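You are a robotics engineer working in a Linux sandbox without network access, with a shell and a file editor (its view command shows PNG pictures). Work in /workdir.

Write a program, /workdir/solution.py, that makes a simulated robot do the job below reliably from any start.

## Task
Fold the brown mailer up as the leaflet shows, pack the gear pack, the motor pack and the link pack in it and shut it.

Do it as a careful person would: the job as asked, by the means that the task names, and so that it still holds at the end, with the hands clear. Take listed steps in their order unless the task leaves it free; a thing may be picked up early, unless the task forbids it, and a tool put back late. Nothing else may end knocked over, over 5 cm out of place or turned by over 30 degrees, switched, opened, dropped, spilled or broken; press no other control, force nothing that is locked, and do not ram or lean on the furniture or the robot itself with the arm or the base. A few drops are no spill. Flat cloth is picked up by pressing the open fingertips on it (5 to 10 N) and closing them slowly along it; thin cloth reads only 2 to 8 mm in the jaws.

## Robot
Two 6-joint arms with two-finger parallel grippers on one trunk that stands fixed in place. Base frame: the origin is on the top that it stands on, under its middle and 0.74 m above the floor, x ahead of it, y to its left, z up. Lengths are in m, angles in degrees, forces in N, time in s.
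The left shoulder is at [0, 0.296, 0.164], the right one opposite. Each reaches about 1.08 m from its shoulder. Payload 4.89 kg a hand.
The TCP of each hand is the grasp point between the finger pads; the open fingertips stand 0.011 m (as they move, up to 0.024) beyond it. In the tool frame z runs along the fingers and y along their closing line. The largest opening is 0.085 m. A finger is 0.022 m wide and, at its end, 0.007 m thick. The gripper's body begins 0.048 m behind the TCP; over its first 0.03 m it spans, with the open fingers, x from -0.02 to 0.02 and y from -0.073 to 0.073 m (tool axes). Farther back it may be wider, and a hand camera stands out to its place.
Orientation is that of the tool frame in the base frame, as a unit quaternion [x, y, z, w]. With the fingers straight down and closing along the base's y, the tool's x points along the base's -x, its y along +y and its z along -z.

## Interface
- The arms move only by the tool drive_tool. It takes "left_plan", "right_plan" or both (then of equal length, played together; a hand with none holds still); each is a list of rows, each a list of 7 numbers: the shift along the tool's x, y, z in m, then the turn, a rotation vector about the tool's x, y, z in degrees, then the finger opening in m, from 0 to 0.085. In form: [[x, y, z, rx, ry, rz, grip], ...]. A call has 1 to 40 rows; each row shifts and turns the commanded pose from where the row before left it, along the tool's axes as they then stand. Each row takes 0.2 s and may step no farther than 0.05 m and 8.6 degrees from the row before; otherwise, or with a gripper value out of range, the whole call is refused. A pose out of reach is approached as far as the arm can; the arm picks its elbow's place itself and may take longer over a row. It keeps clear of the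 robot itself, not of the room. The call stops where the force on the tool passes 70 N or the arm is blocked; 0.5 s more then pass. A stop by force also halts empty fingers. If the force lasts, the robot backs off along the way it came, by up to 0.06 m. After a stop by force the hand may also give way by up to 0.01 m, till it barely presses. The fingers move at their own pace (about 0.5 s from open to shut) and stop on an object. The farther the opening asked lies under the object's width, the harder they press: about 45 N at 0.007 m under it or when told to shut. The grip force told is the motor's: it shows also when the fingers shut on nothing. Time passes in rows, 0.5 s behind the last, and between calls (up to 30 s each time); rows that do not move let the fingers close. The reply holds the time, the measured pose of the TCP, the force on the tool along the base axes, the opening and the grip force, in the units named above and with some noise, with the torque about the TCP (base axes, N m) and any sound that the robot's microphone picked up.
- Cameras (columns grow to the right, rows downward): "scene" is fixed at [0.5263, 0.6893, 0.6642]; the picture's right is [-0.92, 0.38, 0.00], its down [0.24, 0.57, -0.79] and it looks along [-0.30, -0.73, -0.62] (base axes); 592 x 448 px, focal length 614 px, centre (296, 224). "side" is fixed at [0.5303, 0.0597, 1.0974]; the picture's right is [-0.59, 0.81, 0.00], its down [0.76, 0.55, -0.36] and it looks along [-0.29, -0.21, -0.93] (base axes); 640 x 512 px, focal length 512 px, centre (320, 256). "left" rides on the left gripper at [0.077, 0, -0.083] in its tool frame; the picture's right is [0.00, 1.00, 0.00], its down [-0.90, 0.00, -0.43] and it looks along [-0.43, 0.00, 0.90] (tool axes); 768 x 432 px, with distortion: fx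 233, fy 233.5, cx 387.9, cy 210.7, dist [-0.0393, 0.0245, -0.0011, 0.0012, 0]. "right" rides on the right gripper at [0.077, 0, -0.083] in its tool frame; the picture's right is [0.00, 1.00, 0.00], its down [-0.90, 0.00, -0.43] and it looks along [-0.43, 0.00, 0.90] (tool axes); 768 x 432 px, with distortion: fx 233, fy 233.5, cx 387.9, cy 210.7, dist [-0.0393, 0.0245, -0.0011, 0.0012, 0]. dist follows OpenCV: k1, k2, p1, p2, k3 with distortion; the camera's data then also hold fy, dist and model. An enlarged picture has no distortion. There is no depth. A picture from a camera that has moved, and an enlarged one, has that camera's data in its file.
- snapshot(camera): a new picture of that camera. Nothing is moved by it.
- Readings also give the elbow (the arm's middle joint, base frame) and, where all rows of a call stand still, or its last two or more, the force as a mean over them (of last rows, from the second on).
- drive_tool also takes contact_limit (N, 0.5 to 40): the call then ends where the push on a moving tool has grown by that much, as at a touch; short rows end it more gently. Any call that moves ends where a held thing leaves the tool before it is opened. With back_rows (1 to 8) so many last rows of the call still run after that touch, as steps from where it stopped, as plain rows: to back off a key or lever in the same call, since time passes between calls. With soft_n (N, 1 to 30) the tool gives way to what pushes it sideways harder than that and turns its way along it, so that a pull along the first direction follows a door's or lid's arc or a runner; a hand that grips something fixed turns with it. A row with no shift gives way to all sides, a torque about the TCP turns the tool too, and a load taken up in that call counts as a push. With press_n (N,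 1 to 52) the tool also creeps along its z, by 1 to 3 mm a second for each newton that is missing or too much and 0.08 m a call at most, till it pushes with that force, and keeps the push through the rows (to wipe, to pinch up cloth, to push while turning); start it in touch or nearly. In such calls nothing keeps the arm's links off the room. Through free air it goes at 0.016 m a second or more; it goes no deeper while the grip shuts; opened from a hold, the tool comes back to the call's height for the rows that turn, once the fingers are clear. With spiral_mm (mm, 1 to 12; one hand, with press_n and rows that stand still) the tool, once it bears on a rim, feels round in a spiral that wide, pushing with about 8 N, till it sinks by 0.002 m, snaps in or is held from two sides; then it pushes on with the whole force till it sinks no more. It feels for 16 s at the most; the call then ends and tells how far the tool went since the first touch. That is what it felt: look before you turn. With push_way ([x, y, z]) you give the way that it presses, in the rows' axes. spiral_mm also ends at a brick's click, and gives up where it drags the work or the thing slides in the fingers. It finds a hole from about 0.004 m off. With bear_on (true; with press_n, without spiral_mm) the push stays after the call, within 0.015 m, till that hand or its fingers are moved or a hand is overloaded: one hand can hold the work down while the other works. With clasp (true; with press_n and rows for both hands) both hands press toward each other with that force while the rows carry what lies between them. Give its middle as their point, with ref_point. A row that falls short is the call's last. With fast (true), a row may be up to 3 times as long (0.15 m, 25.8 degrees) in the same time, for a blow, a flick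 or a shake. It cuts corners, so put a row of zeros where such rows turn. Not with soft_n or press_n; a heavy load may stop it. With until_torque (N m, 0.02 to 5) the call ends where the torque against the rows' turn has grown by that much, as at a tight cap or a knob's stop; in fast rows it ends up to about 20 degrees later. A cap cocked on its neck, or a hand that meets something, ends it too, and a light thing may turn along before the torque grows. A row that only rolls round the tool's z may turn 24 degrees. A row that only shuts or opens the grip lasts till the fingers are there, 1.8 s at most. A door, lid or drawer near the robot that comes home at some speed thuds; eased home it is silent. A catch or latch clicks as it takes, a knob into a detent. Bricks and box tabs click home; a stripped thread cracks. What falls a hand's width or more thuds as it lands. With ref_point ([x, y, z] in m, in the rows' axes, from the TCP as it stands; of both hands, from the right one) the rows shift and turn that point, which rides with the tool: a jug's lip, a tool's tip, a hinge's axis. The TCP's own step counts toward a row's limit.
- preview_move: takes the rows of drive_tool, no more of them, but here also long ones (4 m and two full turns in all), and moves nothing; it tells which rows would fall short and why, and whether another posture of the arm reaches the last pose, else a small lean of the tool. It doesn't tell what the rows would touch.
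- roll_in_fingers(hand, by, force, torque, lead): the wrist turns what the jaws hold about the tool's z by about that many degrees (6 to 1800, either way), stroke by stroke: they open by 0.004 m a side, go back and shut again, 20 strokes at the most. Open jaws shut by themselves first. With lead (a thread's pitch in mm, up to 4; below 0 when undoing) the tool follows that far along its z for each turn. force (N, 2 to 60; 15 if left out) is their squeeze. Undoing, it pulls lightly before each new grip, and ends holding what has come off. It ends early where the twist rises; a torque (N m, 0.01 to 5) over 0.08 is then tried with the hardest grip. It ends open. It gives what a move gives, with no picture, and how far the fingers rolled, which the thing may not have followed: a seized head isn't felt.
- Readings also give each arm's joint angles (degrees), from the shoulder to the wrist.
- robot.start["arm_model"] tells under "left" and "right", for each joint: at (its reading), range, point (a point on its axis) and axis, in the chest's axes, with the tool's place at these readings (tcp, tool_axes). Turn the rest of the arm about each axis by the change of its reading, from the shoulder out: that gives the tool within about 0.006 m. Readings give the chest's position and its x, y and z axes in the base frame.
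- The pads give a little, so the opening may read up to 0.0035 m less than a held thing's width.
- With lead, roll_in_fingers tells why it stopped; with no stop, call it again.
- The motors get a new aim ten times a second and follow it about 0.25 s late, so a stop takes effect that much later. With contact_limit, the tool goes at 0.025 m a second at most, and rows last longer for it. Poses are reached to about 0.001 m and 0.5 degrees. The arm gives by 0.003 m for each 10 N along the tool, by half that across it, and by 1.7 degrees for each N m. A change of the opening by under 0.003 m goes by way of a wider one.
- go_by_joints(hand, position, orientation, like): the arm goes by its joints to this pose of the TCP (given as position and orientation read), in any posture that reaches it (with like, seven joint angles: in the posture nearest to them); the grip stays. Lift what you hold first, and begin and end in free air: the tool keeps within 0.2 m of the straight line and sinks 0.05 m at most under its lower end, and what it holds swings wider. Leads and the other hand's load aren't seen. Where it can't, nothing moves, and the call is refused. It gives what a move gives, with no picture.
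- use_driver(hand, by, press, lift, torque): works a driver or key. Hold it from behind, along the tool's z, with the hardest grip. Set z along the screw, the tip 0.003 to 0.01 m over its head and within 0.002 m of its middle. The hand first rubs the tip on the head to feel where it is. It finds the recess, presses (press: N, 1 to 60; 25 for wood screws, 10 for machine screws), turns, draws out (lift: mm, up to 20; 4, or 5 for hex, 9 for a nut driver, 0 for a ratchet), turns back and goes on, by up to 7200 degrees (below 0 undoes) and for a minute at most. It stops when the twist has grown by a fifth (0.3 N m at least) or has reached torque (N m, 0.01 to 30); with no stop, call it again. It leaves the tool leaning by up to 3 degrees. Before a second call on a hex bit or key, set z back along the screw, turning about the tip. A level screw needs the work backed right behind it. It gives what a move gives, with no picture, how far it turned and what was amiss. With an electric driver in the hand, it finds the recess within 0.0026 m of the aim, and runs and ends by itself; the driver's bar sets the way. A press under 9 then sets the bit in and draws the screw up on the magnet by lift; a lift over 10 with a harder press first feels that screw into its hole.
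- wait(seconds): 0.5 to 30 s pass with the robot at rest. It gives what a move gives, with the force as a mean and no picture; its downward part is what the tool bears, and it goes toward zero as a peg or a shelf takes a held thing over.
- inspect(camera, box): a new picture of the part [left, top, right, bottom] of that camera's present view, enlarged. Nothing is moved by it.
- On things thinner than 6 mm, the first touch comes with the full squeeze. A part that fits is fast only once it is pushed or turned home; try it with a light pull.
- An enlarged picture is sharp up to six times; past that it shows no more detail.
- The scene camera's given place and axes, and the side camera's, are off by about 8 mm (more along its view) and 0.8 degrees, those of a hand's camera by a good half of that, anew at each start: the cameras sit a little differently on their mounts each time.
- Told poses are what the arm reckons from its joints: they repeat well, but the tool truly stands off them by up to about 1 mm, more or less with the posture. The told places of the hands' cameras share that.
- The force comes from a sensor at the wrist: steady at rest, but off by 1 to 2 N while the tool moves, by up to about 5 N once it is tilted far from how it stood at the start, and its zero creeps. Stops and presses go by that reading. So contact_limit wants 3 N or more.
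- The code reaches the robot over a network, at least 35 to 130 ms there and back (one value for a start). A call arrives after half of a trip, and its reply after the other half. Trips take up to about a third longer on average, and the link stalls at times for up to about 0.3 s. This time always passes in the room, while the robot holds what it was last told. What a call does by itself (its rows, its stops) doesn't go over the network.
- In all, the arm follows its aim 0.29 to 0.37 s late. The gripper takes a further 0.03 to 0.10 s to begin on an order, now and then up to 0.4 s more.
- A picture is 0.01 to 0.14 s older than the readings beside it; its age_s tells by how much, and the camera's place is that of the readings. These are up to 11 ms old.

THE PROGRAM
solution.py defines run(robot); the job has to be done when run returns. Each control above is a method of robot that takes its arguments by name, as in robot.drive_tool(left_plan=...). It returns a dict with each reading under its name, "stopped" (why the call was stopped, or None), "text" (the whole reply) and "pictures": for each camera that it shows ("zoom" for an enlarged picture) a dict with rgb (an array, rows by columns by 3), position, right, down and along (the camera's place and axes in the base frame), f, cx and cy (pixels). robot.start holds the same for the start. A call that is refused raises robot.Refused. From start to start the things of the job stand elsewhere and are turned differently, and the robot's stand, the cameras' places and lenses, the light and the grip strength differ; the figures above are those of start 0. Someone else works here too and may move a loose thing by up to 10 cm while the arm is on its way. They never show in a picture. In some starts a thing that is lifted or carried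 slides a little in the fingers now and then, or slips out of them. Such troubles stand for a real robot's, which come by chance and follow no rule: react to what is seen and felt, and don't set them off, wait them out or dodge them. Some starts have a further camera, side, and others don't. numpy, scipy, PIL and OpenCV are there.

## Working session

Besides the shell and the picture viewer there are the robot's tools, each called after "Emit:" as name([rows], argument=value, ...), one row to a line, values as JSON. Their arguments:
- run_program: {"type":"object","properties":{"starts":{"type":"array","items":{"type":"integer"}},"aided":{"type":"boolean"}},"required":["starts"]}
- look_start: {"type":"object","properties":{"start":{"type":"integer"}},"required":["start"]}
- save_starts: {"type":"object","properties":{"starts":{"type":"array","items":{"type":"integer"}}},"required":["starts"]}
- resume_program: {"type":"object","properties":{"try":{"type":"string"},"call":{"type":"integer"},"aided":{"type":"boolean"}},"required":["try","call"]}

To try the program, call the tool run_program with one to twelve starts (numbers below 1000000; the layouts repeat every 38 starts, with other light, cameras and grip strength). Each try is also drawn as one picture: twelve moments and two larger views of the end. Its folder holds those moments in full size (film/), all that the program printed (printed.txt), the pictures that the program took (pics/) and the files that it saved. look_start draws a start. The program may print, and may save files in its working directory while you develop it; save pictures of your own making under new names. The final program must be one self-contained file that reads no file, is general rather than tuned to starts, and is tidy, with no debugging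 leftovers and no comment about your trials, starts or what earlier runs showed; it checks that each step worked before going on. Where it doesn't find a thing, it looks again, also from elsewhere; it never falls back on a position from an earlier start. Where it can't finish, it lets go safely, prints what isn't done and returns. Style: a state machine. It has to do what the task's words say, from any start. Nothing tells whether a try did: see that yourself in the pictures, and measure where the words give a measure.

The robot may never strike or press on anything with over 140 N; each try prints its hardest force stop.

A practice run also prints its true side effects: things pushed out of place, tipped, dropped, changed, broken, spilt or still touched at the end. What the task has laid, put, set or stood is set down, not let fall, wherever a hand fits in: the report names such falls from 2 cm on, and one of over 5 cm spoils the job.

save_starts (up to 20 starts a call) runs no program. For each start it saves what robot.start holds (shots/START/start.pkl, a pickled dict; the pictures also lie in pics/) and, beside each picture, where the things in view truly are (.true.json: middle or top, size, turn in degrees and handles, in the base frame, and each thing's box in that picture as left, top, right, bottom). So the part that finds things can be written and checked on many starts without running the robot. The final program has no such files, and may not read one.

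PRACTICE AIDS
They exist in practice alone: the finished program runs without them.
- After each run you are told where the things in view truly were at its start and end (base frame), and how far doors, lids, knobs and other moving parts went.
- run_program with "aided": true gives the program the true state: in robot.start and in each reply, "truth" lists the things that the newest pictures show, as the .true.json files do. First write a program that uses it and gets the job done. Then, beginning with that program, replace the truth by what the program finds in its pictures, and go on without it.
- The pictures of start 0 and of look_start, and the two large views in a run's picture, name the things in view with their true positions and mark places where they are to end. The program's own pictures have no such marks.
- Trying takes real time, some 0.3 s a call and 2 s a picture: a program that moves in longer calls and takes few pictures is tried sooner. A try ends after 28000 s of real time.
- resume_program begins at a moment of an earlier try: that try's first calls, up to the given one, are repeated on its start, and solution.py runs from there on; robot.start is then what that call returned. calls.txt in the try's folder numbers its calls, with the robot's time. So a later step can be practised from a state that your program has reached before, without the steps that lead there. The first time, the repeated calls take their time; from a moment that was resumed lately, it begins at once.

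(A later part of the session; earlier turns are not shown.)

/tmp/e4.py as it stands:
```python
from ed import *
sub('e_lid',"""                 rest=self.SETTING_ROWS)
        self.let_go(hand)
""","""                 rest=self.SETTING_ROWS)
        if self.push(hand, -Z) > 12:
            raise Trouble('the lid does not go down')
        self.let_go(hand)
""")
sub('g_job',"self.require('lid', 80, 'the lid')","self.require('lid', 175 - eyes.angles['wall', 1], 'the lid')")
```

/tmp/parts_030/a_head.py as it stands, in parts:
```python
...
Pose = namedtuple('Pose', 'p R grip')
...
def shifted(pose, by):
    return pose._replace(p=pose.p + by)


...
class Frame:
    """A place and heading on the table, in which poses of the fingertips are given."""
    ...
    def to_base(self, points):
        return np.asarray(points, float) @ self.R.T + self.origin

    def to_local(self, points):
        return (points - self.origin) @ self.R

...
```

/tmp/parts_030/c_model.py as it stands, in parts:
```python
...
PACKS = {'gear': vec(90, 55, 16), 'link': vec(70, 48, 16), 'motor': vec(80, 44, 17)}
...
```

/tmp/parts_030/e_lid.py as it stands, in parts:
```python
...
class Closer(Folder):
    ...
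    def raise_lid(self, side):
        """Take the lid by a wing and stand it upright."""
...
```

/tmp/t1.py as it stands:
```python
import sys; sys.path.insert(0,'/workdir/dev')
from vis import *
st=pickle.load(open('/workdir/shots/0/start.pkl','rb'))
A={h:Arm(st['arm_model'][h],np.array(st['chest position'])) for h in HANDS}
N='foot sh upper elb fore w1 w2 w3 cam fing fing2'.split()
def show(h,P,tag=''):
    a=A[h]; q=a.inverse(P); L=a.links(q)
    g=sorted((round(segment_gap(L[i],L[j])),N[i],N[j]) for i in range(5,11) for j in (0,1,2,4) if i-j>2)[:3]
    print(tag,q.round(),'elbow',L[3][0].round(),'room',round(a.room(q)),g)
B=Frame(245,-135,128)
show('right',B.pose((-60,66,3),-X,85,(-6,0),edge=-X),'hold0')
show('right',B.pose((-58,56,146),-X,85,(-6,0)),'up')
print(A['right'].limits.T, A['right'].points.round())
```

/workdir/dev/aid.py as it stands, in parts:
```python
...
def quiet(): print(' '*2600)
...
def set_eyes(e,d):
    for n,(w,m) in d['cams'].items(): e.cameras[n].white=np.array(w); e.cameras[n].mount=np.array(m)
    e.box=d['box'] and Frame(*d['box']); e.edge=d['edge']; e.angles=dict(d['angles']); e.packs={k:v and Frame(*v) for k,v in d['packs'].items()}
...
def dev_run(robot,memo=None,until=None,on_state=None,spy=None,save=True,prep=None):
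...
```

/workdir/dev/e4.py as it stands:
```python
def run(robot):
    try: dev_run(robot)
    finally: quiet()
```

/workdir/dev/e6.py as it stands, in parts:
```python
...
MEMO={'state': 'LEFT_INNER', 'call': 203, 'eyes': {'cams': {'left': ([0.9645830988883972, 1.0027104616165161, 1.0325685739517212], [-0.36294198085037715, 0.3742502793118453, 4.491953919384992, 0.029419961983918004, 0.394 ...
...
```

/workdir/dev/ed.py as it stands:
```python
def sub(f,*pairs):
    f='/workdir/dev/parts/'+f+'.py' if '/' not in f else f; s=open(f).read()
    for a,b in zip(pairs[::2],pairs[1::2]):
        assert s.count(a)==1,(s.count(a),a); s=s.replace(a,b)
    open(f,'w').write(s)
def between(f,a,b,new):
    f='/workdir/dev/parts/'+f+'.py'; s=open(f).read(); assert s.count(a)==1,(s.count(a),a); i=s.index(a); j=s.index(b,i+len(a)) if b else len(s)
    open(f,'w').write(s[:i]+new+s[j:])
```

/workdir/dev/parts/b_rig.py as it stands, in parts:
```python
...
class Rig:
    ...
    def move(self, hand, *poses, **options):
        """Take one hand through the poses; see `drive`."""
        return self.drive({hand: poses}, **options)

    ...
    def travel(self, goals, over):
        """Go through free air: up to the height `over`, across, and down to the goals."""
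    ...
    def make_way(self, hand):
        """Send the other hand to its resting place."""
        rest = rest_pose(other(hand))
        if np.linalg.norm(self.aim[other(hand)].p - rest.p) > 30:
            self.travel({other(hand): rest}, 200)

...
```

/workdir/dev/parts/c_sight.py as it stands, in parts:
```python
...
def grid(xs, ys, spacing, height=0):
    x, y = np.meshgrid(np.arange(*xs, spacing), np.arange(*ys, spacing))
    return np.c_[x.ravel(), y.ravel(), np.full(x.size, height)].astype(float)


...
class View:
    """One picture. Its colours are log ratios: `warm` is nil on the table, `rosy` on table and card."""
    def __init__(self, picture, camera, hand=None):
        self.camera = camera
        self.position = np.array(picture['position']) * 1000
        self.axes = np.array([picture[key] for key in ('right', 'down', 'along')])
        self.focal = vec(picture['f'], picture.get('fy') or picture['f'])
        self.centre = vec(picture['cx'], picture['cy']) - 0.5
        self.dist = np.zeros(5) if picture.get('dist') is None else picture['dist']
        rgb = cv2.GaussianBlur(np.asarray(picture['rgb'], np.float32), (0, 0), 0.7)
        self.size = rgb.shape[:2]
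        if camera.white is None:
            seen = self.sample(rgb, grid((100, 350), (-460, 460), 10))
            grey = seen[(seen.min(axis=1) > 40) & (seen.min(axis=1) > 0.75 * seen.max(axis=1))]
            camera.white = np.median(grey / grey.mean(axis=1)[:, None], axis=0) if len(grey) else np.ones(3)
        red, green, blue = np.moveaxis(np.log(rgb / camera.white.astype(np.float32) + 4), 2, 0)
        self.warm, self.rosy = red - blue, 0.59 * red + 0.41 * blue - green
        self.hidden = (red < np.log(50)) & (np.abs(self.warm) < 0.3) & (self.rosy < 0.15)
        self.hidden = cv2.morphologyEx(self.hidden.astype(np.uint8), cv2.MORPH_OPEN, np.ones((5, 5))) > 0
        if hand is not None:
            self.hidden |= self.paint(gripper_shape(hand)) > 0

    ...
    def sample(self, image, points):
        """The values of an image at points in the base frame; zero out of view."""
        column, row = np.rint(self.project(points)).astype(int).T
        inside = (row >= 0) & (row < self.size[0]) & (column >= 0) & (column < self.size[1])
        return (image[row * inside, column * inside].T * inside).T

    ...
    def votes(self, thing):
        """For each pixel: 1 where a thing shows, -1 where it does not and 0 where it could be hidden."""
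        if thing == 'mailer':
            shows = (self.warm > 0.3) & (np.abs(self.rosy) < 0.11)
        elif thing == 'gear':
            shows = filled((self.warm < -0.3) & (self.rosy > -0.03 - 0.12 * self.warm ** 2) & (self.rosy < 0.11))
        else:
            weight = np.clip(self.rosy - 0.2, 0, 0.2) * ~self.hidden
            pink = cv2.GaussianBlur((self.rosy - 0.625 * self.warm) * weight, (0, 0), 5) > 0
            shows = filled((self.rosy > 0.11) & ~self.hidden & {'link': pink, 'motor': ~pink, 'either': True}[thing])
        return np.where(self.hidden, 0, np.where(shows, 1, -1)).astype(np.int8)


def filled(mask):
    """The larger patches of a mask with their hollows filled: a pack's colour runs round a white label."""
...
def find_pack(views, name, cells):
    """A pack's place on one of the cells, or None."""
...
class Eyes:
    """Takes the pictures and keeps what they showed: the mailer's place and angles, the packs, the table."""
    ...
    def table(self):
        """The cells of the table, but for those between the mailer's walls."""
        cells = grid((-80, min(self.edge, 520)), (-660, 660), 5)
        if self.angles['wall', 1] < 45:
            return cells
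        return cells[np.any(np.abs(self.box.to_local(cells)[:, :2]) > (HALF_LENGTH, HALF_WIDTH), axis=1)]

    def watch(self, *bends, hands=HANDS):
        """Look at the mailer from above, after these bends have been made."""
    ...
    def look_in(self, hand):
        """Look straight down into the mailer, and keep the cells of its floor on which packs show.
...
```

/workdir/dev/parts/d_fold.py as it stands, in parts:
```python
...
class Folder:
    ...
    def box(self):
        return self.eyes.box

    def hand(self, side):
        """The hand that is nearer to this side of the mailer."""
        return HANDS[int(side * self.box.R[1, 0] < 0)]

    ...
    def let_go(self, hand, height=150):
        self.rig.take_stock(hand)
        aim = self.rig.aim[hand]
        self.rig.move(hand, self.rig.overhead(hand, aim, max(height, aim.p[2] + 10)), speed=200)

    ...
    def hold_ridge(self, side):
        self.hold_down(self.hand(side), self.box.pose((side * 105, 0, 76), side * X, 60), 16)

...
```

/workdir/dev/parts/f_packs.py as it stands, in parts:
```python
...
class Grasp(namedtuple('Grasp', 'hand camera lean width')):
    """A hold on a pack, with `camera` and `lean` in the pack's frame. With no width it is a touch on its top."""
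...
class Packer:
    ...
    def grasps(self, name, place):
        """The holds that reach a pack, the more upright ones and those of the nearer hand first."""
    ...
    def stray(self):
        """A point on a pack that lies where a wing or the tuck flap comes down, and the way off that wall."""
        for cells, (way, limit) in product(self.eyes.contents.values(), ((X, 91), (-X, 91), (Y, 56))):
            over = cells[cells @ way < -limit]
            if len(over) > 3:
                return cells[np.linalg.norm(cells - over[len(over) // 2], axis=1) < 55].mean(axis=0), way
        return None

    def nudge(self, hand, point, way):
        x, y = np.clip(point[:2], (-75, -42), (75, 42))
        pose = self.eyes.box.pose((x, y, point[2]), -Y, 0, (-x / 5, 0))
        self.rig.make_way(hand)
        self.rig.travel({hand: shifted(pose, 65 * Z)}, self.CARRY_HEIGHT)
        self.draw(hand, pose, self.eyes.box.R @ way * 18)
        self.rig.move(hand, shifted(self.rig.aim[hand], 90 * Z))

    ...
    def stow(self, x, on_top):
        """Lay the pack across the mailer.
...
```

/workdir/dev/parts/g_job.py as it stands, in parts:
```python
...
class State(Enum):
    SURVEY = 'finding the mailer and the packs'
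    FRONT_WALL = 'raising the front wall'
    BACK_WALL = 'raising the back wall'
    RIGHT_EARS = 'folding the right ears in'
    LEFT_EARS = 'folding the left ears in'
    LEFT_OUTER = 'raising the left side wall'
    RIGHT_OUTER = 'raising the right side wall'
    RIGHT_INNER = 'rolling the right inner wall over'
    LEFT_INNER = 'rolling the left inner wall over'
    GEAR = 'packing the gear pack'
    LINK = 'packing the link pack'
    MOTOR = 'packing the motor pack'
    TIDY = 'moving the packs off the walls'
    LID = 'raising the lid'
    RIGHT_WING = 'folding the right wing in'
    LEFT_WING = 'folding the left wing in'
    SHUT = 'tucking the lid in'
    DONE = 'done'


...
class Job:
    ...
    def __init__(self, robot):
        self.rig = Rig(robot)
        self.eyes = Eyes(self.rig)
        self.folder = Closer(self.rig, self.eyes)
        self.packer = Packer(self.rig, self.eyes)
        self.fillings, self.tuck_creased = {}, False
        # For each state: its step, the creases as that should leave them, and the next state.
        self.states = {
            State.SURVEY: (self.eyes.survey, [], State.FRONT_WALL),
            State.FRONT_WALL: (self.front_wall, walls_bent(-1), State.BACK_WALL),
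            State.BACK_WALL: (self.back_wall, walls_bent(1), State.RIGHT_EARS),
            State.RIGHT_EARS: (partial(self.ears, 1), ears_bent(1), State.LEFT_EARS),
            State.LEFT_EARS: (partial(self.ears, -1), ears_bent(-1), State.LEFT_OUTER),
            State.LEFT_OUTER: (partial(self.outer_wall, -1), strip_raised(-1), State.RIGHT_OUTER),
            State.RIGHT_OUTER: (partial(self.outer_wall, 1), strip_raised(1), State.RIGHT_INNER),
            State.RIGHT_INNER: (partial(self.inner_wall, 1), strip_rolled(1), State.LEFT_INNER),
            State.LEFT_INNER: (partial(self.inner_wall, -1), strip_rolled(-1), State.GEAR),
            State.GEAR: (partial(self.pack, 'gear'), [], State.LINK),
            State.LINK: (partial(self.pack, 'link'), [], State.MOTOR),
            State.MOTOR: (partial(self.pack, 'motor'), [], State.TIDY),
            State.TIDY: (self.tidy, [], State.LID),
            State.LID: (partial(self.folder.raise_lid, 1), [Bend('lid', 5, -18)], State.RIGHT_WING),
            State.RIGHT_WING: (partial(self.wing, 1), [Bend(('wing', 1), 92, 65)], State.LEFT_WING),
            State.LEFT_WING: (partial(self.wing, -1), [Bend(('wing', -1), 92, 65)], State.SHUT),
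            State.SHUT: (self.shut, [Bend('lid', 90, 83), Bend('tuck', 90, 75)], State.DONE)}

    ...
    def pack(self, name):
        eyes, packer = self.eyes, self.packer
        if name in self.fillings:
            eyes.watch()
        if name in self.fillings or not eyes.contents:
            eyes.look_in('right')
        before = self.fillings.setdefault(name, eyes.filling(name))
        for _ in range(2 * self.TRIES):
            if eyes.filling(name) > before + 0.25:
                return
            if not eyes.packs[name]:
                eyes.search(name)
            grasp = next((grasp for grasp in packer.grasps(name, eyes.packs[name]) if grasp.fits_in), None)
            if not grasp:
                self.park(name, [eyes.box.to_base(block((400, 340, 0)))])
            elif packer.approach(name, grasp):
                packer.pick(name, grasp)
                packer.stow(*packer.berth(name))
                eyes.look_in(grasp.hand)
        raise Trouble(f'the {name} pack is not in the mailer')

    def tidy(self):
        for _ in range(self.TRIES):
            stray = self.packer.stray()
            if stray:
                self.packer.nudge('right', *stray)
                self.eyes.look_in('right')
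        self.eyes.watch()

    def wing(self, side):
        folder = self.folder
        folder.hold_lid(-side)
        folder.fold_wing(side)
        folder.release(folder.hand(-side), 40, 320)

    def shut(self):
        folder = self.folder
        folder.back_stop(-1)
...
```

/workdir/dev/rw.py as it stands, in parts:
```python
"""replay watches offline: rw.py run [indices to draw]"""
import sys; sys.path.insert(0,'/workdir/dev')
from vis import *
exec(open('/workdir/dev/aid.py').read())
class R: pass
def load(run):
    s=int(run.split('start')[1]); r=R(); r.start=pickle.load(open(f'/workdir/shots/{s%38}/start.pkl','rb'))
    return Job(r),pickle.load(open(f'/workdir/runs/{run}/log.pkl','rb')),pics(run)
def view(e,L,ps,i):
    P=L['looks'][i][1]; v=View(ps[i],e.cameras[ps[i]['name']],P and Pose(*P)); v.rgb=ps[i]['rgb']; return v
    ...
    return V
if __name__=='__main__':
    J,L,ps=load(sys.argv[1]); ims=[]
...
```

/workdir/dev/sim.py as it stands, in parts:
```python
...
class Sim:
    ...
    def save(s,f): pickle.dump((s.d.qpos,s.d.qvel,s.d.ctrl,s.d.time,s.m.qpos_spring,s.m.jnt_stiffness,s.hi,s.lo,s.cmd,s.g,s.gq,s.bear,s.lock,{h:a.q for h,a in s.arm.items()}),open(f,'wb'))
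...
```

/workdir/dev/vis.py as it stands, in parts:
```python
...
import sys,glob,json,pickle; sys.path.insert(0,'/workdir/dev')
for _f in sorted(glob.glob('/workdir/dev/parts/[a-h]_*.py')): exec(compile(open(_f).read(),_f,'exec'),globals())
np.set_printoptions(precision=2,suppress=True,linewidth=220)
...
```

```bash
cd /workdir && W=190 dev/g 032_start46 0 130 | sed 's/stopped in row \([0-9]*\) (\([a-z]*\) hand): the held thing left the tool[^|]*/LEFT\1 /' | grep -vE ' (pick|approach|release|let_go|make_way|look_from|look_in) .*\|$' | grep -v ' pick ' | tail -n +3; ls runs/032_start46/pics; python3 - <<'EOF'
import pickle,glob
from PIL import Image
L=pickle.load(open('/workdir/runs/032_start46/log.pkl','rb'))['looks']
fs=sorted(f for f in glob.glob('/workdir/runs/032_start46/pics/*.png'))
print(len(L),len(fs))
fs=fs[-len(L):]
sel=[f for f,l in zip(fs,L) if abs(l[1][0][2]-160.7)<3]
o=Image.new('RGB',(400*4,300*2))
for i,f in enumerate(sel[:8]): o.paste(Image.open(f).crop((228,0,548,240)).resize((400,300)),(400*(i%4),300*(i//4)))
o.save('/tmp/a.png'); print(sel)
EOF
```

```text
4 385s hold_down R(107.2,-0.3,77.7) F(0,-0,-0) w60 |
5 386s hold_down R(106.1,0.4,76.1) F(-0,-2,16) w62 | ROW=90 RBE=91
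6 388s roll_side L(-238.5,24.6,66.4) F(1,-1,0) w0 |
7 390s roll_side L(-226.3,24.7,58.6) F(2,-1,0) w52 |
8 393s roll_side L(-86.3,23.2,63.4) F(-0,-0,3) w53 | LIW=38 LWT=58 LFE=90 LOW=90 LBE=90
9 396s roll_side L(-98.2,23.5,16.7) F(2,2,1) w28 | brown(326,-3,2,-89,0) LIW=71 RWT=88 LWT=93 LOW=90
10 399s roll_side L(-105.0,22.8,17.1) F(2,1,4) w9 | brown(327,-2,2,-89,0) LIW=109 LWT=71 RIW=91 RBE=90
11 400s roll_side L(-104.7,23.0,16.5) F(0,0,0) w14 | LIW=106 LWT=74
12 402s roll_side L(-104.6,22.8,38.9) F(-1,0,0) w14 |
13 402s let_go R(104.8,-1.2,102.1) F(-1,0,-1) w60 LEFT2 | ROW=90
15 405s seat_side L(-105.4,22.8,38.7) F(-1,-0,0) w10 | brown(327,-3,2,-89,0) LWT=74
16 407s seat_side L(-105.5,22.7,30.7) F(-1,0,3) w10 heard: click, click | brown(327,-2,2,-89,0) LIW=100 LWT=80
17 408s seat_side L(-105.3,22.9,22.3) F(-2,0,23) w10 | brown(326,-2,2,-89,0) LIW=93 LWT=87
18 410s seat_side L(-105.0,22.1,20.8) F(-4,-3,48) w10 | LIW=88 LWT=93
19 412s leave_side L(-104.9,21.6,22.4) F(-1,1,14) w26 | brown(327,-2,2,-89,0)
21 414s _settle L(-104.9,21.5,149.6) F(-1,-0,0) w26 |
 SEE (326,-3,270.7) q=0.77 err(0.8,-0.9,-0.3) RBE=81/90 RFE=85/90 LBE=82/90 LFE=85/90 LOW=90/90 LWT=90/92 LIW=90/87
== GEAR 227
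25 420s make_way L(-447.0,221.8,321.2) F(1,0,-1) w85 | TF=-1
 IN {} None
34 434s put R(350.1,42.5,73.9) F(-1,3,0) w55 | gear (376,-349,69,-89,15)
35 436s set_down R(298.8,44.3,32.7) F(-1,4,1) w55 | gear (377,-297,29,-89,15)
36 438s set_down R(298.2,43.6,23.3) F(-2,3,1) w55 TOUCH | gear (376,-297,19,-90,14)
37 439s set_down R(301.0,43.5,26.2) F(-1,3,1) w69 | gear (376,-299,8,-90,0)
38 441s put R(353.7,41.8,78.4) F(-1,3,1) w69 |
 BERTH 52 False
46 454s stow2 R(85.5,-12.5,82.5) F(-1,0,-1) w55 | gear (314,-87,88,1,0)
47 456s stow2 R(85.5,-12.5,89.4) F(-1,0,-0) w80 | gear (314,-82,31,1,90)
Trouble with packing the gear pack: test drop
== GEAR 254
 SEE (326,-3,270.8) q=0.78 err(0.6,-0.7,-0.2) TF=2/-1 RBE=81/90 RFE=85/90 LBE=82/90 LFE=85/90
 IN {'gear': (327, array([ 69., -63.]), array([99., 45.]))} (array([86.7, -8.2, 19. ]), array([-1., -0., -0.]))
== LINK 260
65 485s put L(-276.8,57.6,95.4) F(1,2,-0) w47 | link (378,276,95,180,0)
66 486s set_down L(-276.8,27.5,32.4) F(1,2,0) w47 | link (348,275,32,180,0)
67 489s set_down L(-276.8,27.4,8.1) F(1,2,1) w47 TOUCH | link (348,275,8,180,0)
68 490s set_down L(-276.8,29.1,10.9) F(2,2,0) w62 |
69 492s put L(-276.2,58.5,98.0) F(1,1,-0) w62 |
 BERTH -56 False
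77 505s stow2 L(-11.1,-31.1,82.5) F(0,1,-0) w48 | link (296,9,88,-160,0)
78 507s stow2 L(-11.2,-29.7,91.0) F(0,1,1) w80 | brown(326,-2,2,-89,0) link (298,21,11,179,0)
Trouble with packing the link pack: test drop
== LINK 285
 SEE (326,-3,270.6) q=0.76 err(0.7,0.4,-0.4) TF=3/-1 RBE=82/90 RFE=85/90 LBE=82/90 LFE=85/90
 IN {'gear': (325, array([ 69., -63.]), array([99., 45.])), 'either': (422, array([-48., -63.]), array([0., 9.]))} (array([86.8, -8. , 19. ]), array([-1., -0., -0.]))
== MOTOR 291
 BERTH 24.5 False
95 534s stow R(25.9,5.1,118.6) F(-1,1,-2) w44 | motor(329,-27,122,0,0)
96 536s set_down R(26.0,5.4,49.7) F(-0,1,-2) w44 | motor(329,-27,53,0,0)
97 538s set_down R(25.9,5.1,23.8) F(-1,1,-2) w44 | motor(328,-27,27,0,0)
98 540s set_down R(26.0,5.5,25.0) F(-1,1,-1) w52 | motor(329,-27,12,1,0)
99 542s stow R(26.1,5.5,135.1) F(-0,1,-1) w52 |
 IN {'gear': (283, array([ 75., -63.]), array([99., 45.])), 'either': (1015, array([-48., -63.]), array([72., 45.]))} (array([88.8, -8.2, 19. ]), array([-1., -0., -0.]))
== TIDY 304
102 545s nudge R(76.3,-8.4,84.1) F(-1,-1,-0) w0 |
103 549s draw R(76.2,-8.1,58.8) F(0,-1,-1) w0 TOUCH | gear (314,-82,30,1,90)
104 551s draw R(57.9,-8.0,56.8) F(-1,-1,7) w0 | gear (314,-72,32,1,110)
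105 553s nudge R(58.4,-8.6,143.0) F(-0,-1,-1) w0 | gear (314,-56,25,1,145)
106 554s _settle R(57.6,-7.9,146.9) F(-0,-1,-0) w0 |
 IN {'gear': (557, array([ 30., -63.]), array([78., 39.])), 'either': (891, array([-48., -63.]), array([48., 42.]))} (array([ 52. , -33.8, 19. ]), array([0., 1., 0.]))
109 557s nudge R(53.1,-33.9,83.8) F(-1,-1,-0) w0 |
110 562s draw R(52.0,-33.0,38.0) F(-0,-0,1) w0 TOUCH | gear (314,-61,24,0,158)
111 565s draw R(50.5,-25.8,36.4) F(-1,-4,8) w0 | brown(336,-2,2,-89,0) gear (330,-65,28,-1,180) motor(339,-28,12,1,0) link (308,21,11,179,0)
112 566s nudge R(51.6,-25.4,123.5) F(-0,-0,-1) w0 | gear (330,-67,22,-1,156)
114 569s _settle R(0.3,45.3,150.3) F(-0,0,-0) w85 |
 IN {'gear': (602, array([ 39., -42.]), array([93., 57.])), 'either': (920, array([-48., -54.]), array([42., 54.]))} (array([69.3, 6.8, 19. ]), array([-1., -0., -0.]))
116 571s nudge R(69.5,-2.9,84.6) F(-0,-0,-0) w0 |
117 577s draw R(68.6,-2.3,31.7) F(-0,-0,0) w0 TOUCH | gear (331,-67,22,-1,157)
118 579s draw R(65.2,-2.6,32.7) F(2,1,6) w0 | brown(336,12,2,-89,0) gear (331,-51,22,-1,157) motor(339,-13,12,0,0) link (308,35,11,179,0)
119 581s nudge R(64.6,-2.6,120.9) F(-1,-0,-1) w0 | gear (330,-51,22,-1,157)
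 IN {'gear': (612, array([ 21., -42.]), array([78., 57.])), 'either': (889, array([-63., -54.]), array([24., 54.]))} None
 SEE (336,11,270.8) q=0.78 err(0.9,0.3,-0.2) TF=2/-1 RBE=81/90 RFE=85/90 LBE=82/90 LFE=85/90
== LID 327
END brown(336,12,2,-89,0) gear (330,-51,22,-1,157) motor(339,-13,12,0,0) link (308,35,11,179,0) LIW=87 RWT=88 LWT=92 LFE=90 ROW=90 RFE=90 RIW=91 LOW=90 LBE=90 RBE=90 FW=91 BW=85 L=-46 TF=-1
242_right.json
242_right.png
243_left.json
243_left.png
244_right.json
244_right.png
266_left.json
266_left.png
267_right.json
267_right.png
270_right.json
270_right.png
273_right.json
273_right.png
283_right.json
283_right.png
285_right.json
285_right.png
298_left.json
298_left.png
299_right.json
299_right.png
302_right.json
302_right.png
306_left.json
306_left.png
316_left.json
316_left.png
318_left.json
318_left.png
331_left.json
331_left.png
332_right.json
332_right.png
335_right.json
335_right.png
337_right.json
337_right.png
349_right.json
349_right.png
357_right.json
357_right.png
364_right.json
364_right.png
370_right.json
370_right.png
373_left.json
373_left.png
374_right.json
374_right.png
24 25
['/workdir/runs/032_start46/pics/270_right.png', '/workdir/runs/032_start46/pics/302_right.png', '/workdir/runs/032_start46/pics/335_right.png', '/workdir/runs/032_start46/pics/349_right.png', '/workdir/runs/032_start46/pics/357_right.png', '/workdir/runs/032_start46/pics/364_right.png', '/workdir/runs/032_start46/pics/370_right.png']
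```

View /tmp/a.png

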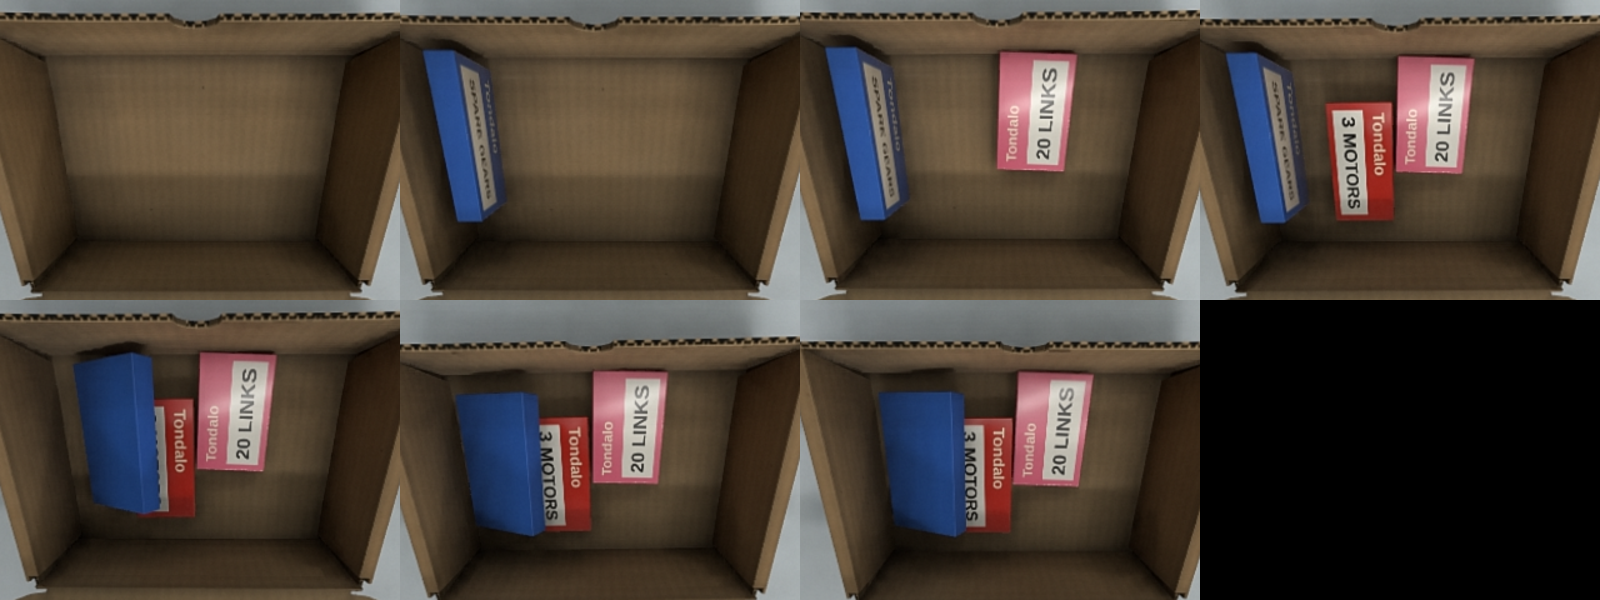

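```bash
cd /workdir && cat > /tmp/ed1.py <<'EOF'
from ed import *
sub('g_job',"    TIDY = 'moving the packs off the walls'\n","",
"[], State.TIDY),\n            State.TIDY: (self.tidy, [], State.LID),\n","[], State.LID),\n",
"(partial(self.folder.raise_lid, 1), [Bend","(self.lid, [Bend",
"""before + 0.25:
                return
""","""before + 0.25:
                self.tidy()
                return
""")
between('g_job',"    def tidy(self):","    def wing(self",'''    def tidy(self):
        """Draw the packs off the walls, should one have slid against them."""
        eyes, folder = self.eyes, self.folder
        for _, (point, way) in zip(range(self.TRIES), iter(self.packer.stray, None)):
            side = 1 if point[0] > 0 else -1
            eyes.watch()
            folder.hold_ridge(-side)
            self.packer.nudge(folder.hand(side), point, way)
            folder.let_go(folder.hand(-side))
            eyes.look_in(folder.hand(side))

    def lid(self):
        self.eyes.watch()
        self.folder.raise_lid(1)

''')
sub('f_packs',"(-x / 5, 0))\n        self.rig.make_way(hand)\n","(np.copysign(12, x) - 0.36 * x, 0))\n")
EOF
PYTHONPATH=dev python3 /tmp/ed1.py; sed -n '/def tidy/,/def shut/p' dev/parts/g_job.py | tail -12; dev/mk 030_start46 LEFT_INNER <<'EOF'
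def run(robot):
    def prep(job,spy):
        P=job.packer; rig=job.rig; stow=P.stow; drops=[(50,-19,20,0),(-48,-28,20,0),(-1,-23,22,0)]
        def stow2(x,top):
            print('   BERTH',x,top)
            if not drops: return stow(x,top)
            x,y,z,a=drops.pop(0); g=P.held[0]; b=job.eyes.box
            pose=shifted(g.pose(Frame(*b.to_base((x,y,0))[:2],b.yaw-90*g.camera[0]+a)),z*Z)._replace(grip=rig.aim[g.hand].grip)
            rig.travel({g.hand:pose},135); rig.loaded.clear(); rig.move(g.hand,pose._replace(grip=g.width+8),rest=2); P.held=None
            rig.move(g.hand,shifted(rig.aim[g.hand],110*Z))
        P.stow=stow2; li=job.eyes.look_in
        def li2(h): li(h); print('   IN',{k:(len(v),v[:,:2].min(0),v[:,:2].max(0)) for k,v in job.eyes.contents.items() if len(v)},P.stray())
        job.eyes.look_in=li2
    try: dev_run(robot,MEMO,'RIGHT_WING',prep=prep)
    finally: quiet()
EOF
```

```text
    def lid(self):
        self.eyes.watch()
        self.folder.raise_lid(1)

    def wing(self, side):
        folder = self.folder
        folder.hold_lid(-side)
        folder.fold_wing(side)
        folder.release(folder.hand(-side), 40, 320)

    def shut(self):
1885 solution.py
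call 203
```

Emit:
resume_program(try="030_start46", call=203, aided=true)

```text
start 46: the program ran to its end; ended at 671 s after 162 calls; force stops 0; side effects: none; picture: runs/033_start46/film.png
truly, at the start (base frame, m): brown mailer middle [0.3, -0.008, 0.002], turned 98.0 degrees; gear pack middle [0.182, -0.288, 0.008], turned -31.0 degrees; brown mailer inside top [0.296, -0.008, 0.003], turned 98.0 degrees; motor pack middle [0.338, 0.365, 0.009], turned -65.0 degrees; link pack middle [0.193, 0.296, 0.008], turned 171.0 degrees; brown mailer right front ear middle [0.381, 0.141, 0.002], turned to -0.0 degrees (shut 90.0, open 0.0); brown mailer left front ear middle [0.42, -0.127, 0.002], turned to -0.0 degrees (shut 90.0, open 0.0); brown mailer front wall middle [0.402, 0.007, 0.002], turned to 0.0 degrees (shut 90.0, open 0.0); brown mailer right inner wall middle [0.268, 0.214, 0.002], turned to 0.0 degrees (shut 90.0, open 0.0); brown mailer right wall top middle [0.274, 0.175, 0.002], turned to 0.0 degrees (shut 90.0, open 0.0); brown mailer left outer wall middle [0.321, -0.151, 0.002], turned to 0.0 degrees (shut 90.0, open 0.0); brown mailer right outer wall middle [0.279, 0.136, 0.002], turned to -0.0 degrees (shut 90.0, open 0.0); brown mailer left wall top middle [0.327, -0.191, 0.002], turned to 0.0 degrees (shut 90.0, open 0.0); brown mailer left inner wall middle [0.333, -0.229, 0.002], turned to 0.0 degrees (shut 90.0, open 0.0)
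truly, at the end (base frame, m): brown mailer middle [0.321, 0.0, 0.002], turned -89.0 degrees; gear pack middle [0.319, -0.052, 0.011], turned 2.0 degrees; brown mailer inside top [0.325, 0.0, 0.003], turned -89.0 degrees; motor pack middle [0.313, 0.0, 0.02], turned 2.0 degrees; link pack middle [0.31, 0.043, 0.011], turned -178.0 degrees; brown mailer left lid wing middle [0.388, 0.126, 0.14], turned to 0.1 degrees (shut 90.0, open 0.0); brown mailer right lid wing middle [0.394, -0.123, 0.14], turned to 0.9 degrees (shut 90.0, open 0.0); brown mailer tuck flap middle [0.389, 0.002, 0.237], turned to -0.9 degrees (shut 90.0, open 0.0); brown mailer right wall top middle [0.324, -0.105, 0.074], turned to 93.3 degrees (shut 90.0, open 0.0); brown mailer left wall top middle [0.319, 0.105, 0.074], turned to 93.4 degrees (shut 90.0, open 0.0); brown mailer lid middle [0.391, 0.002, 0.139], turned to 5.1 degrees (shut 90.0, open 0.0); brown mailer left back ear middle [0.357, 0.106, 0.039], turned to 89.6 degrees (shut 90.0, open 0.0); brown mailer right back ear middle [0.363, -0.104, 0.039], turned to 89.6 degrees (shut 90.0, open 0.0); brown mailer right outer wall middle [0.324, -0.108, 0.038], turned to 89.6 degrees (shut 90.0, open 0.0); brown mailer left outer wall middle [0.319, 0.109, 0.038], turned to 89.6 degrees (shut 90.0, open 0.0); brown mailer right inner wall middle [0.324, -0.101, 0.038], turned to 86.1 degrees (shut 90.0, open 0.0)
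truly, parts that move: brown mailer right front ear turns from 90 (shut) to 0 (open) degrees: -0 at the start, -0 to 89.8 on the way, 89.6 at the end; brown mailer left front ear turns from 90 (shut) to 0 (open) degrees: -0 at the start, -0 to 90 on the way, 89.6 at the end; brown mailer front wall turns from 90 (shut) to 0 (open) degrees: 0 at the start, 0 to 91 on the way, 90.6 at the end; brown mailer right inner wall turns from 90 (shut) to 0 (open) degrees: 0 at the start, 0 to 92.2 on the way, 86.1 at the end; brown mailer right wall top turns from 90 (shut) to 0 (open) degrees: 0 at the start, 0 to 95 on the way, 93.3 at the end; brown mailer left outer wall turns from 90 (shut) to 0 (open) degrees: 0 at the start, 0 to 90.3 on the way, 89.6 at the end; brown mailer right outer wall turns from 90 (shut) to 0 (open) degrees: -0 at the start, -0 to 90.2 on the way, 89.6 at the end; brown mailer left wall top turns from 90 (shut) to 0 (open) degrees: 0 at the start, 0 to 94.3 on the way, 93.4 at the end
```

```bash
cd /workdir && W=190 dev/g 033_start46 44 170 | sed 's/stopped in row \([0-9]*\) (\([a-z]*\) hand): the held thing left the tool[^|]*/LEFT\1 /' | grep -E 'IN |draw|Trouble|==|stow2.*\| .' | sed 's/array//g'
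```

```text
49 457s stow2 R(51.5,-16.7,30.8) F(-0,-3,24) w55 | brown(325,-2,2,-90,0) gear (308,-53,37,1,6) RWT=95 RIW=86
50 459s stow2 R(50.0,-16.9,32.2) F(-0,0,-0) w63 | brown(325,-3,2,-90,0) gear (306,-53,11,0,0) RWT=94
52 463s stow2 R(52.0,-16.2,125.6) F(-1,1,-1) w63 | brown(324,-5,2,-89,0) gear (306,-55,11,0,0)
 IN {'gear': (578, ([ 24., -63.]), ([81., 24.]))} (([ 51., -36., 19.]), ([0., 1., 0.]))
63 484s draw R(52.6,-37.3,19.3) F(-1,-1,0) w0 TOUCH |
64 487s draw R(52.9,-20.5,19.4) F(-1,-4,9) w0 | gear (322,-55,11,1,0)
 IN {'gear': (575, ([ 21., -48.]), ([78., 42.]))} None
== LINK 274
91 533s stow2 L(-44.9,-28.5,21.8) F(1,0,1) w47 | brown(324,-3,2,-89,0) gear (321,-53,11,1,0) link (296,41,28,-180,7)
92 535s stow2 L(-38.6,-27.3,23.2) F(-0,-0,0) w56 | brown(322,3,2,-90,0) gear (319,-46,11,-1,0) link (295,44,11,-179,0)
 IN {'gear': (541, ([ 12., -51.]), ([69., 39.])), 'either': (434, ([-75., -63.]), ([-24., 9.]))} (([-49.5, -35.7, 19. ]), ([0., 1., 0.]))
103 558s draw L(-48.8,-35.9,19.1) F(0,1,0) w0 TOUCH |
104 560s draw L(-47.6,-18.8,18.7) F(1,-3,9) w0 | brown(322,4,2,-90,0) link (309,43,11,-179,0)
 IN {'gear': (573, ([ 21., -45.]), ([78., 42.])), 'either': (459, ([-99., -48.]), ([-15., 63.]))} (([-77.7, 39. , 19. ]), ([1., 0., 0.]))
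118 588s draw L(-74.3,38.2,9.3) F(-0,1,0) w0 | gear (319,-46,11,0,0)
 IN {'gear': (592, ([ 21., -48.]), ([78., 42.])), 'either': (434, ([-66., -48.]), ([-15., 24.]))} None
== MOTOR 327
132 614s stow2 R(0.2,-21.8,31.7) F(1,-2,15) w44 | brown(321,4,2,-90,0) gear (318,-46,11,0,0) motor(297,4,37,0,16) link (308,44,11,-179,0) LWT=93
133 617s stow2 R(0.3,-21.2,32.0) F(-0,1,-0) w52 | gear (318,-48,11,0,0) motor(297,4,20,0,26) link (309,45,11,-179,0)
 IN {'gear': (585, ([ 24., -48.]), ([78., 42.])), 'either': (870, ([-69., -63.]), ([24., 24.]))} (([ -7.9, -37.2, 19. ]), ([0., 1., 0.]))
144 638s draw L(-7.7,-37.5,35.8) F(1,1,1) w0 TOUCH | link (309,46,11,-179,0)
145 640s draw L(-7.5,-20.2,34.4) F(2,-3,7) w0 | motor(313,3,20,1,23) link (311,47,11,-179,0)
 IN {'gear': (559, ([ 24., -45.]), ([78., 42.])), 'either': (898, ([-69., -48.]), ([24., 39.]))} None
== LID 354
== RIGHT_WING 365
```

```bash
cd /workdir && cat dev/rw.py | head -40; cat > /tmp/t30.py <<'EOF'
import sys,pickle,glob,json; sys.path.insert(0,'/workdir/dev')
from PIL import Image
exec(''.join(open(f).read() for f in sorted(glob.glob('/workdir/dev/parts/[a-h]_*.py')))+open('/workdir/dev/aid.py').read())
def ins(r):
    L=pickle.load(open(r+'/log.pkl','rb'))['looks']; fs=sorted(glob.glob(r+'/pics/*.png'))[-len(L):]
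    for f,l in zip(fs,L):
        if l[1] and abs(l[1][0][2]-160.7)<3 and abs(l[1][0][1])<40:
            e=Eyes(None); set_eyes(e,l[3]); j=json.load(open(f[:-3]+'json')); j['rgb']=np.array(Image.open(f).convert('RGB'))
            yield f,e,View(j,e.cameras[l[0]],Pose(*l[1])),l[2]
if __name__=='__main__':
  for r in sorted(glob.glob('/workdir/runs/'+sys.argv[1])):
    for f,e,v,T in ins(r):
        cells=grid((-99,100),(-63,64),3,19); P=e.box.to_base(cells); ro=v.sample(v.rosy,P); bg=np.ones(len(P),bool); o=''
        for n,s in PACKS.items():
            t=T[n+' pack']; d=np.abs(Frame(t['centre'][0]*1000,t['centre'][1]*1000,t['yaw']).to_local(P)[:,:2])-s[:2]/2
            bg&=d.max(1)>8
            if (d.max(1)<-1).sum()>50 and n!='gear': o+=f' {n} {np.percentile(ro[d.max(1)<-1],[60,75,90]).round(2).tolist()}'
        print(f[-25:],'bg',[round(float(x),2) for x in np.percentile(ro[bg],[50,99,100])],re.sub(r'(\.\d\d)\d+',r'\1',o))
EOF
python3 /tmp/t30.py '03[23]_*'
```

```text
"""replay watches offline: rw.py run [indices to draw]"""
import sys; sys.path.insert(0,'/workdir/dev')
from vis import *
exec(open('/workdir/dev/aid.py').read())
class R: pass
def load(run):
    s=int(run.split('start')[1]); r=R(); r.start=pickle.load(open(f'/workdir/shots/{s%38}/start.pkl','rb'))
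    return Job(r),pickle.load(open(f'/workdir/runs/{run}/log.pkl','rb')),pics(run)
def view(e,L,ps,i):
    P=L['looks'][i][1]; v=View(ps[i],e.cameras[ps[i]['name']],P and Pose(*P)); v.rgb=ps[i]['rgb']; return v
def truth(L,i):
    T=L['looks'][i][2]; return tframe(T['brown mailer']),{k:T.get(tname(k),{}).get('now',0) for k in PANELS if k!='floor'}
def short(n): return ''.join(w[0] for w in tname(n).split()).upper()
def replay(J,L,ps,w,creases=None):
    k,st,cr,kw=L['watch'][w]; e=J.eyes; set_eyes(e,st); n=len(kw.get('hands',HANDS)); cr=creases or cr
    V=[view(e,L,ps,i) for i in range(k,k+n)]; e.look_from=lambda *a,**k:V
    try: e.watch(*[Bend(*c[:2]) for c in cr],**kw)
    except Trouble as t: print(t)
    if 'brown mailer' in L['looks'][k][2]:
        B,A=truth(L,k+n-1); print(w,B.to_local(e.box.origin)[:2].round(1),round(wrap(e.box.yaw-B.yaw),1),*[f'{short(c)}={e.angles[c]:.0f}/{A[c]:.0f}' for c in A if abs(e.angles[c]-A[c])>7 or c in[x[0] for x in cr]])
    return V
if __name__=='__main__':
    J,L,ps=load(sys.argv[1]); ims=[]
    for w in map(int,sys.argv[2:]):
        V=replay(J,L,ps,w); e=J.eyes
        ims+=[overlay(v,[e.box.to_base(p) for p in mailer_shape(e.angles)],k=2)[250:,330:1230] for v in V]
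    sheet(ims)
tart46/pics/270_right.png bg [-0.0, 0.02, 0.07] 
tart46/pics/302_right.png bg [-0.0, 0.02, 0.09] 
tart46/pics/335_right.png bg [0.0, 0.03, 0.07]  link [0.26, 0.37, 0.44]
tart46/pics/349_right.png bg [0.0, 0.04, 0.09]  link [0.26, 0.36, 0.42] motor [0.47, 0.61, 0.68]
tart46/pics/357_right.png bg [0.0, 0.04, 0.08]  link [0.27, 0.37, 0.44] motor [0.24, 0.58, 0.68]
tart46/pics/364_right.png bg [0.0, 0.04, 0.08]  link [0.27, 0.37, 0.45] motor [0.34, 0.56, 0.66]
tart46/pics/370_right.png bg [0.01, 0.04, 0.08]  link [0.27, 0.35, 0.43] motor [0.23, 0.57, 0.67]
tart46/pics/273_right.png bg [-0.0, 0.02, 0.04] 
tart46/pics/300_right.png bg [-0.0, 0.02, 0.06] 
tart46/pics/317_right.png bg [-0.0, 0.02, 0.06] 
start46/pics/343_left.png bg [0.0, 0.07, 0.15]  link [0.31, 0.41, 0.49]
start46/pics/359_left.png bg [0.0, 0.14, 0.51]  link [0.32, 0.42, 0.52]
start46/pics/374_left.png bg [0.0, 0.1, 0.17]  link [0.32, 0.41, 0.51]
tart46/pics/387_right.png bg [-0.0, 0.08, 0.1]  link [0.23, 0.35, 0.53] motor [0.53, 0.59, 0.61]
```

```bash
cd /workdir && cat > /tmp/t31.py <<'EOF'
exec(open('/tmp/t30.py').read().split("if __name__")[0])
ims=[]
for f,e,v,T in ins('/workdir/runs/033_start46'):
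    if '359' in f or '374' in f:
        rgb=np.array(Image.open(f).convert('RGB')); m=(v.rosy>0.11)&~v.hidden; o=rgb.copy(); o[m]=(0,255,0)
        ims+=[rgb[:240,228:548],o[:240,228:548]]
        red=cv2.GaussianBlur(rgb.astype(np.float32),(0,0),.7)[:240,228:548,0][m[:240,228:548]]; print(np.histogram(red,[0,50,60,70,80,90,100,120,150,256])[0])
Image.fromarray(np.hstack(ims)).save('/tmp/a.png')
EOF
python3 /tmp/t31.py
```

```text
[ 380  149  151  106   82   85  139  917 1969]
[ 213   90  137   92  113   60  139  310 2598]
```

View /tmp/a.png

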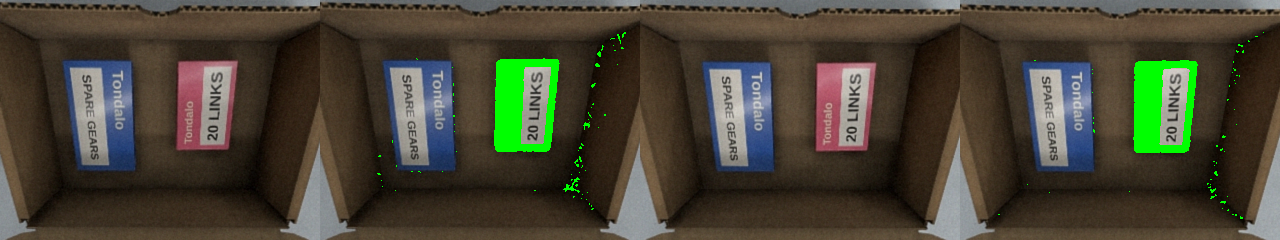

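```bash
cd /workdir && cat > /tmp/ed1.py <<'EOF'
from ed import *
sub('c_sight',"        self.warm, self.rosy = red - blue, 0.59 * red + 0.41 * blue - green\n","        self.warm, self.rosy = red - blue, 0.59 * red + 0.41 * blue - green\n        self.lit = red > np.log(62)\n",
"""            shows = filled((self.rosy > 0.11) & ~self.hidden & {'link': pink, 'motor': ~pink, 'either': True}[thing])
""","""            hue = {'link': pink, 'motor': ~pink, 'either': True}[thing]
            shows = filled((self.rosy > 0.11) & self.lit & ~self.hidden & hue)
""")
EOF
PYTHONPATH=dev python3 /tmp/ed1.py; head -30 /tmp/t2.py; python3 /tmp/t2.py 2>&1 | tail -8 | cut -c1-300; dev/build dev/e4.py
```

```text
exec(open('/tmp/t1.py').read().split("B=Frame")[0])
exec(open('/workdir/dev/aid.py').read())
class R: pass
def job(run,state,k=0):
    s=int(run.split('start')[1]); r=R(); r.start=pickle.load(open(f'/workdir/shots/{s%38}/start.pkl','rb')); J=Job(r)
    L=pickle.load(open(f'/workdir/runs/{run}/log.pkl','rb')); m=[m for m in L['states'] if m['state']==state][k]; set_eyes(J.eyes,m['eyes']); return J,L
if __name__=='__main__':
  for run in('025_start6','025_start34','025_start19'):
    J,L=job(run,'GEAR'); pl=J.eyes.packs['gear']; print(run,fr(pl),J.eyes.edge)
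    for g in list(J.packer.grasps('gear',pl))[:6]:
        print(g); show(g.hand,g.pose(pl),'   pose'); show(g.hand,g.hover(pl),'   hover')
  J,L=job('025_start6','GEAR'); pl=J.eyes.packs['gear']; g=next(J.packer.grasps('gear',pl)); print(J.eyes.box.tip(g.hover(pl)))
  J,L=job('025_start19','GEAR',1); print(fr(J.eyes.packs['gear']))
  v=View(pic('/workdir/start0/pics/000_side.png'),Camera())
  for px in((540,222),(330,68),(65,227),(470,511)):
    d=v.axes.T@np.r_[(np.array(px)-v.centre)/v.focal,1]; print(px,v.position-d*v.position[2]/d[2])
Grasp(hand='left', camera=array([-1., -0., -0.]), lean=array([50.,  0.,  0.]), width=np.float64(55.0))
   pose [ 56.  53.  86. 177.  53. 141.] elbow [121.  51. 418.] room 62 [(67, 'w3', 'fore'), (207, 'cam', 'fore'), (234, 'fing2', 'fore')]
   hover [ 53.  42.  94. 171.  51. 138.] elbow [109.  99. 478.] room 67 [(67, 'w3', 'fore'), (209, 'cam', 'fore'), (238, 'fing2', 'fore')]
Traceback (most recent call last):
  File "/tmp/t2.py", line 12, in <module>
    J,L=job('025_start6','GEAR'); pl=J.eyes.packs['gear']; g=next(J.packer.grasps('gear',pl)); print(J.eyes.box.tip(g.hover(pl)))
                                                             ~~~~^^^^^^^^^^^^^^^^^^^^^^^^^^^^
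StopIteration
1873 solution.py
```

```bash
cd /workdir && cat > /tmp/t32.py <<'EOF'
import sys; sys.path.insert(0,'/workdir/dev')
from rw import *
import glob
for r in sorted(glob.glob('/workdir/runs/'+sys.argv[1])):
    run=r.split('/')[-1]; J,L,ps=load(run); e=J.eyes; set_eyes(e,L['states'][1]['eyes']); V=[view(e,L,ps,i) for i in range(6)]; o=run
    for n in PACKS:
        p=find_pack(V,n,e.table()); t=L['looks'][5][2][n+' pack']; o+=f" {n}:"+(f"{np.linalg.norm(p.origin[:2]-np.array(t['centre'][:2])*1000):.1f}" if p else 'none')
    for m in L['states']:
        if m['state']=='GEAR':
            set_eyes(e,m['eyes'])
            for n in PACKS:
                if e.packs[n]:
                    a=len(list(J.packer.grasps(n,e.packs[n]))); b=Grasp.body; Grasp.body=Grasp.fingers; c=len(list(J.packer.grasps(n,e.packs[n]))); Grasp.body=b; o+=f' {a}/{c}'
            break
    print(o)
EOF
python3 /tmp/t32.py '030_*'
```

```text
030_start101 gear:1.3 link:1.0 motor:1.4 0/0 9/9 14/14
030_start40 gear:2.1 link:2.7 motor:1.0 11/11 5/5 14/14
030_start42 gear:1.2 link:1.5 motor:0.8 11/11 42/42 15/15
030_start44 gear:1.1 link:1.2 motor:1.0 0/0 42/42 8/8
030_start45 gear:1.8 link:0.3 motor:0.1 1/1 10/10 13/13
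030_start46 gear:1.0 link:0.1 motor:0.5 1/1 13/13 14/14
030_start48 gear:1.9 link:2.6 motor:0.9 6/6 43/43 12/12
030_start49 gear:1.9 link:1.3 motor:0.4 23/23 43/43 25/25
030_start50 gear:1.4 link:0.4 motor:0.8 27/27 8/8 14/14
030_start71 gear:1.3 link:0.7 motor:0.4
030_start85 gear:0.9 link:0.3 motor:0.4 10/10 43/43 8/8
030_start93 gear:0.7 link:0.8 motor:0.2 0/0 41/41 0/0
```

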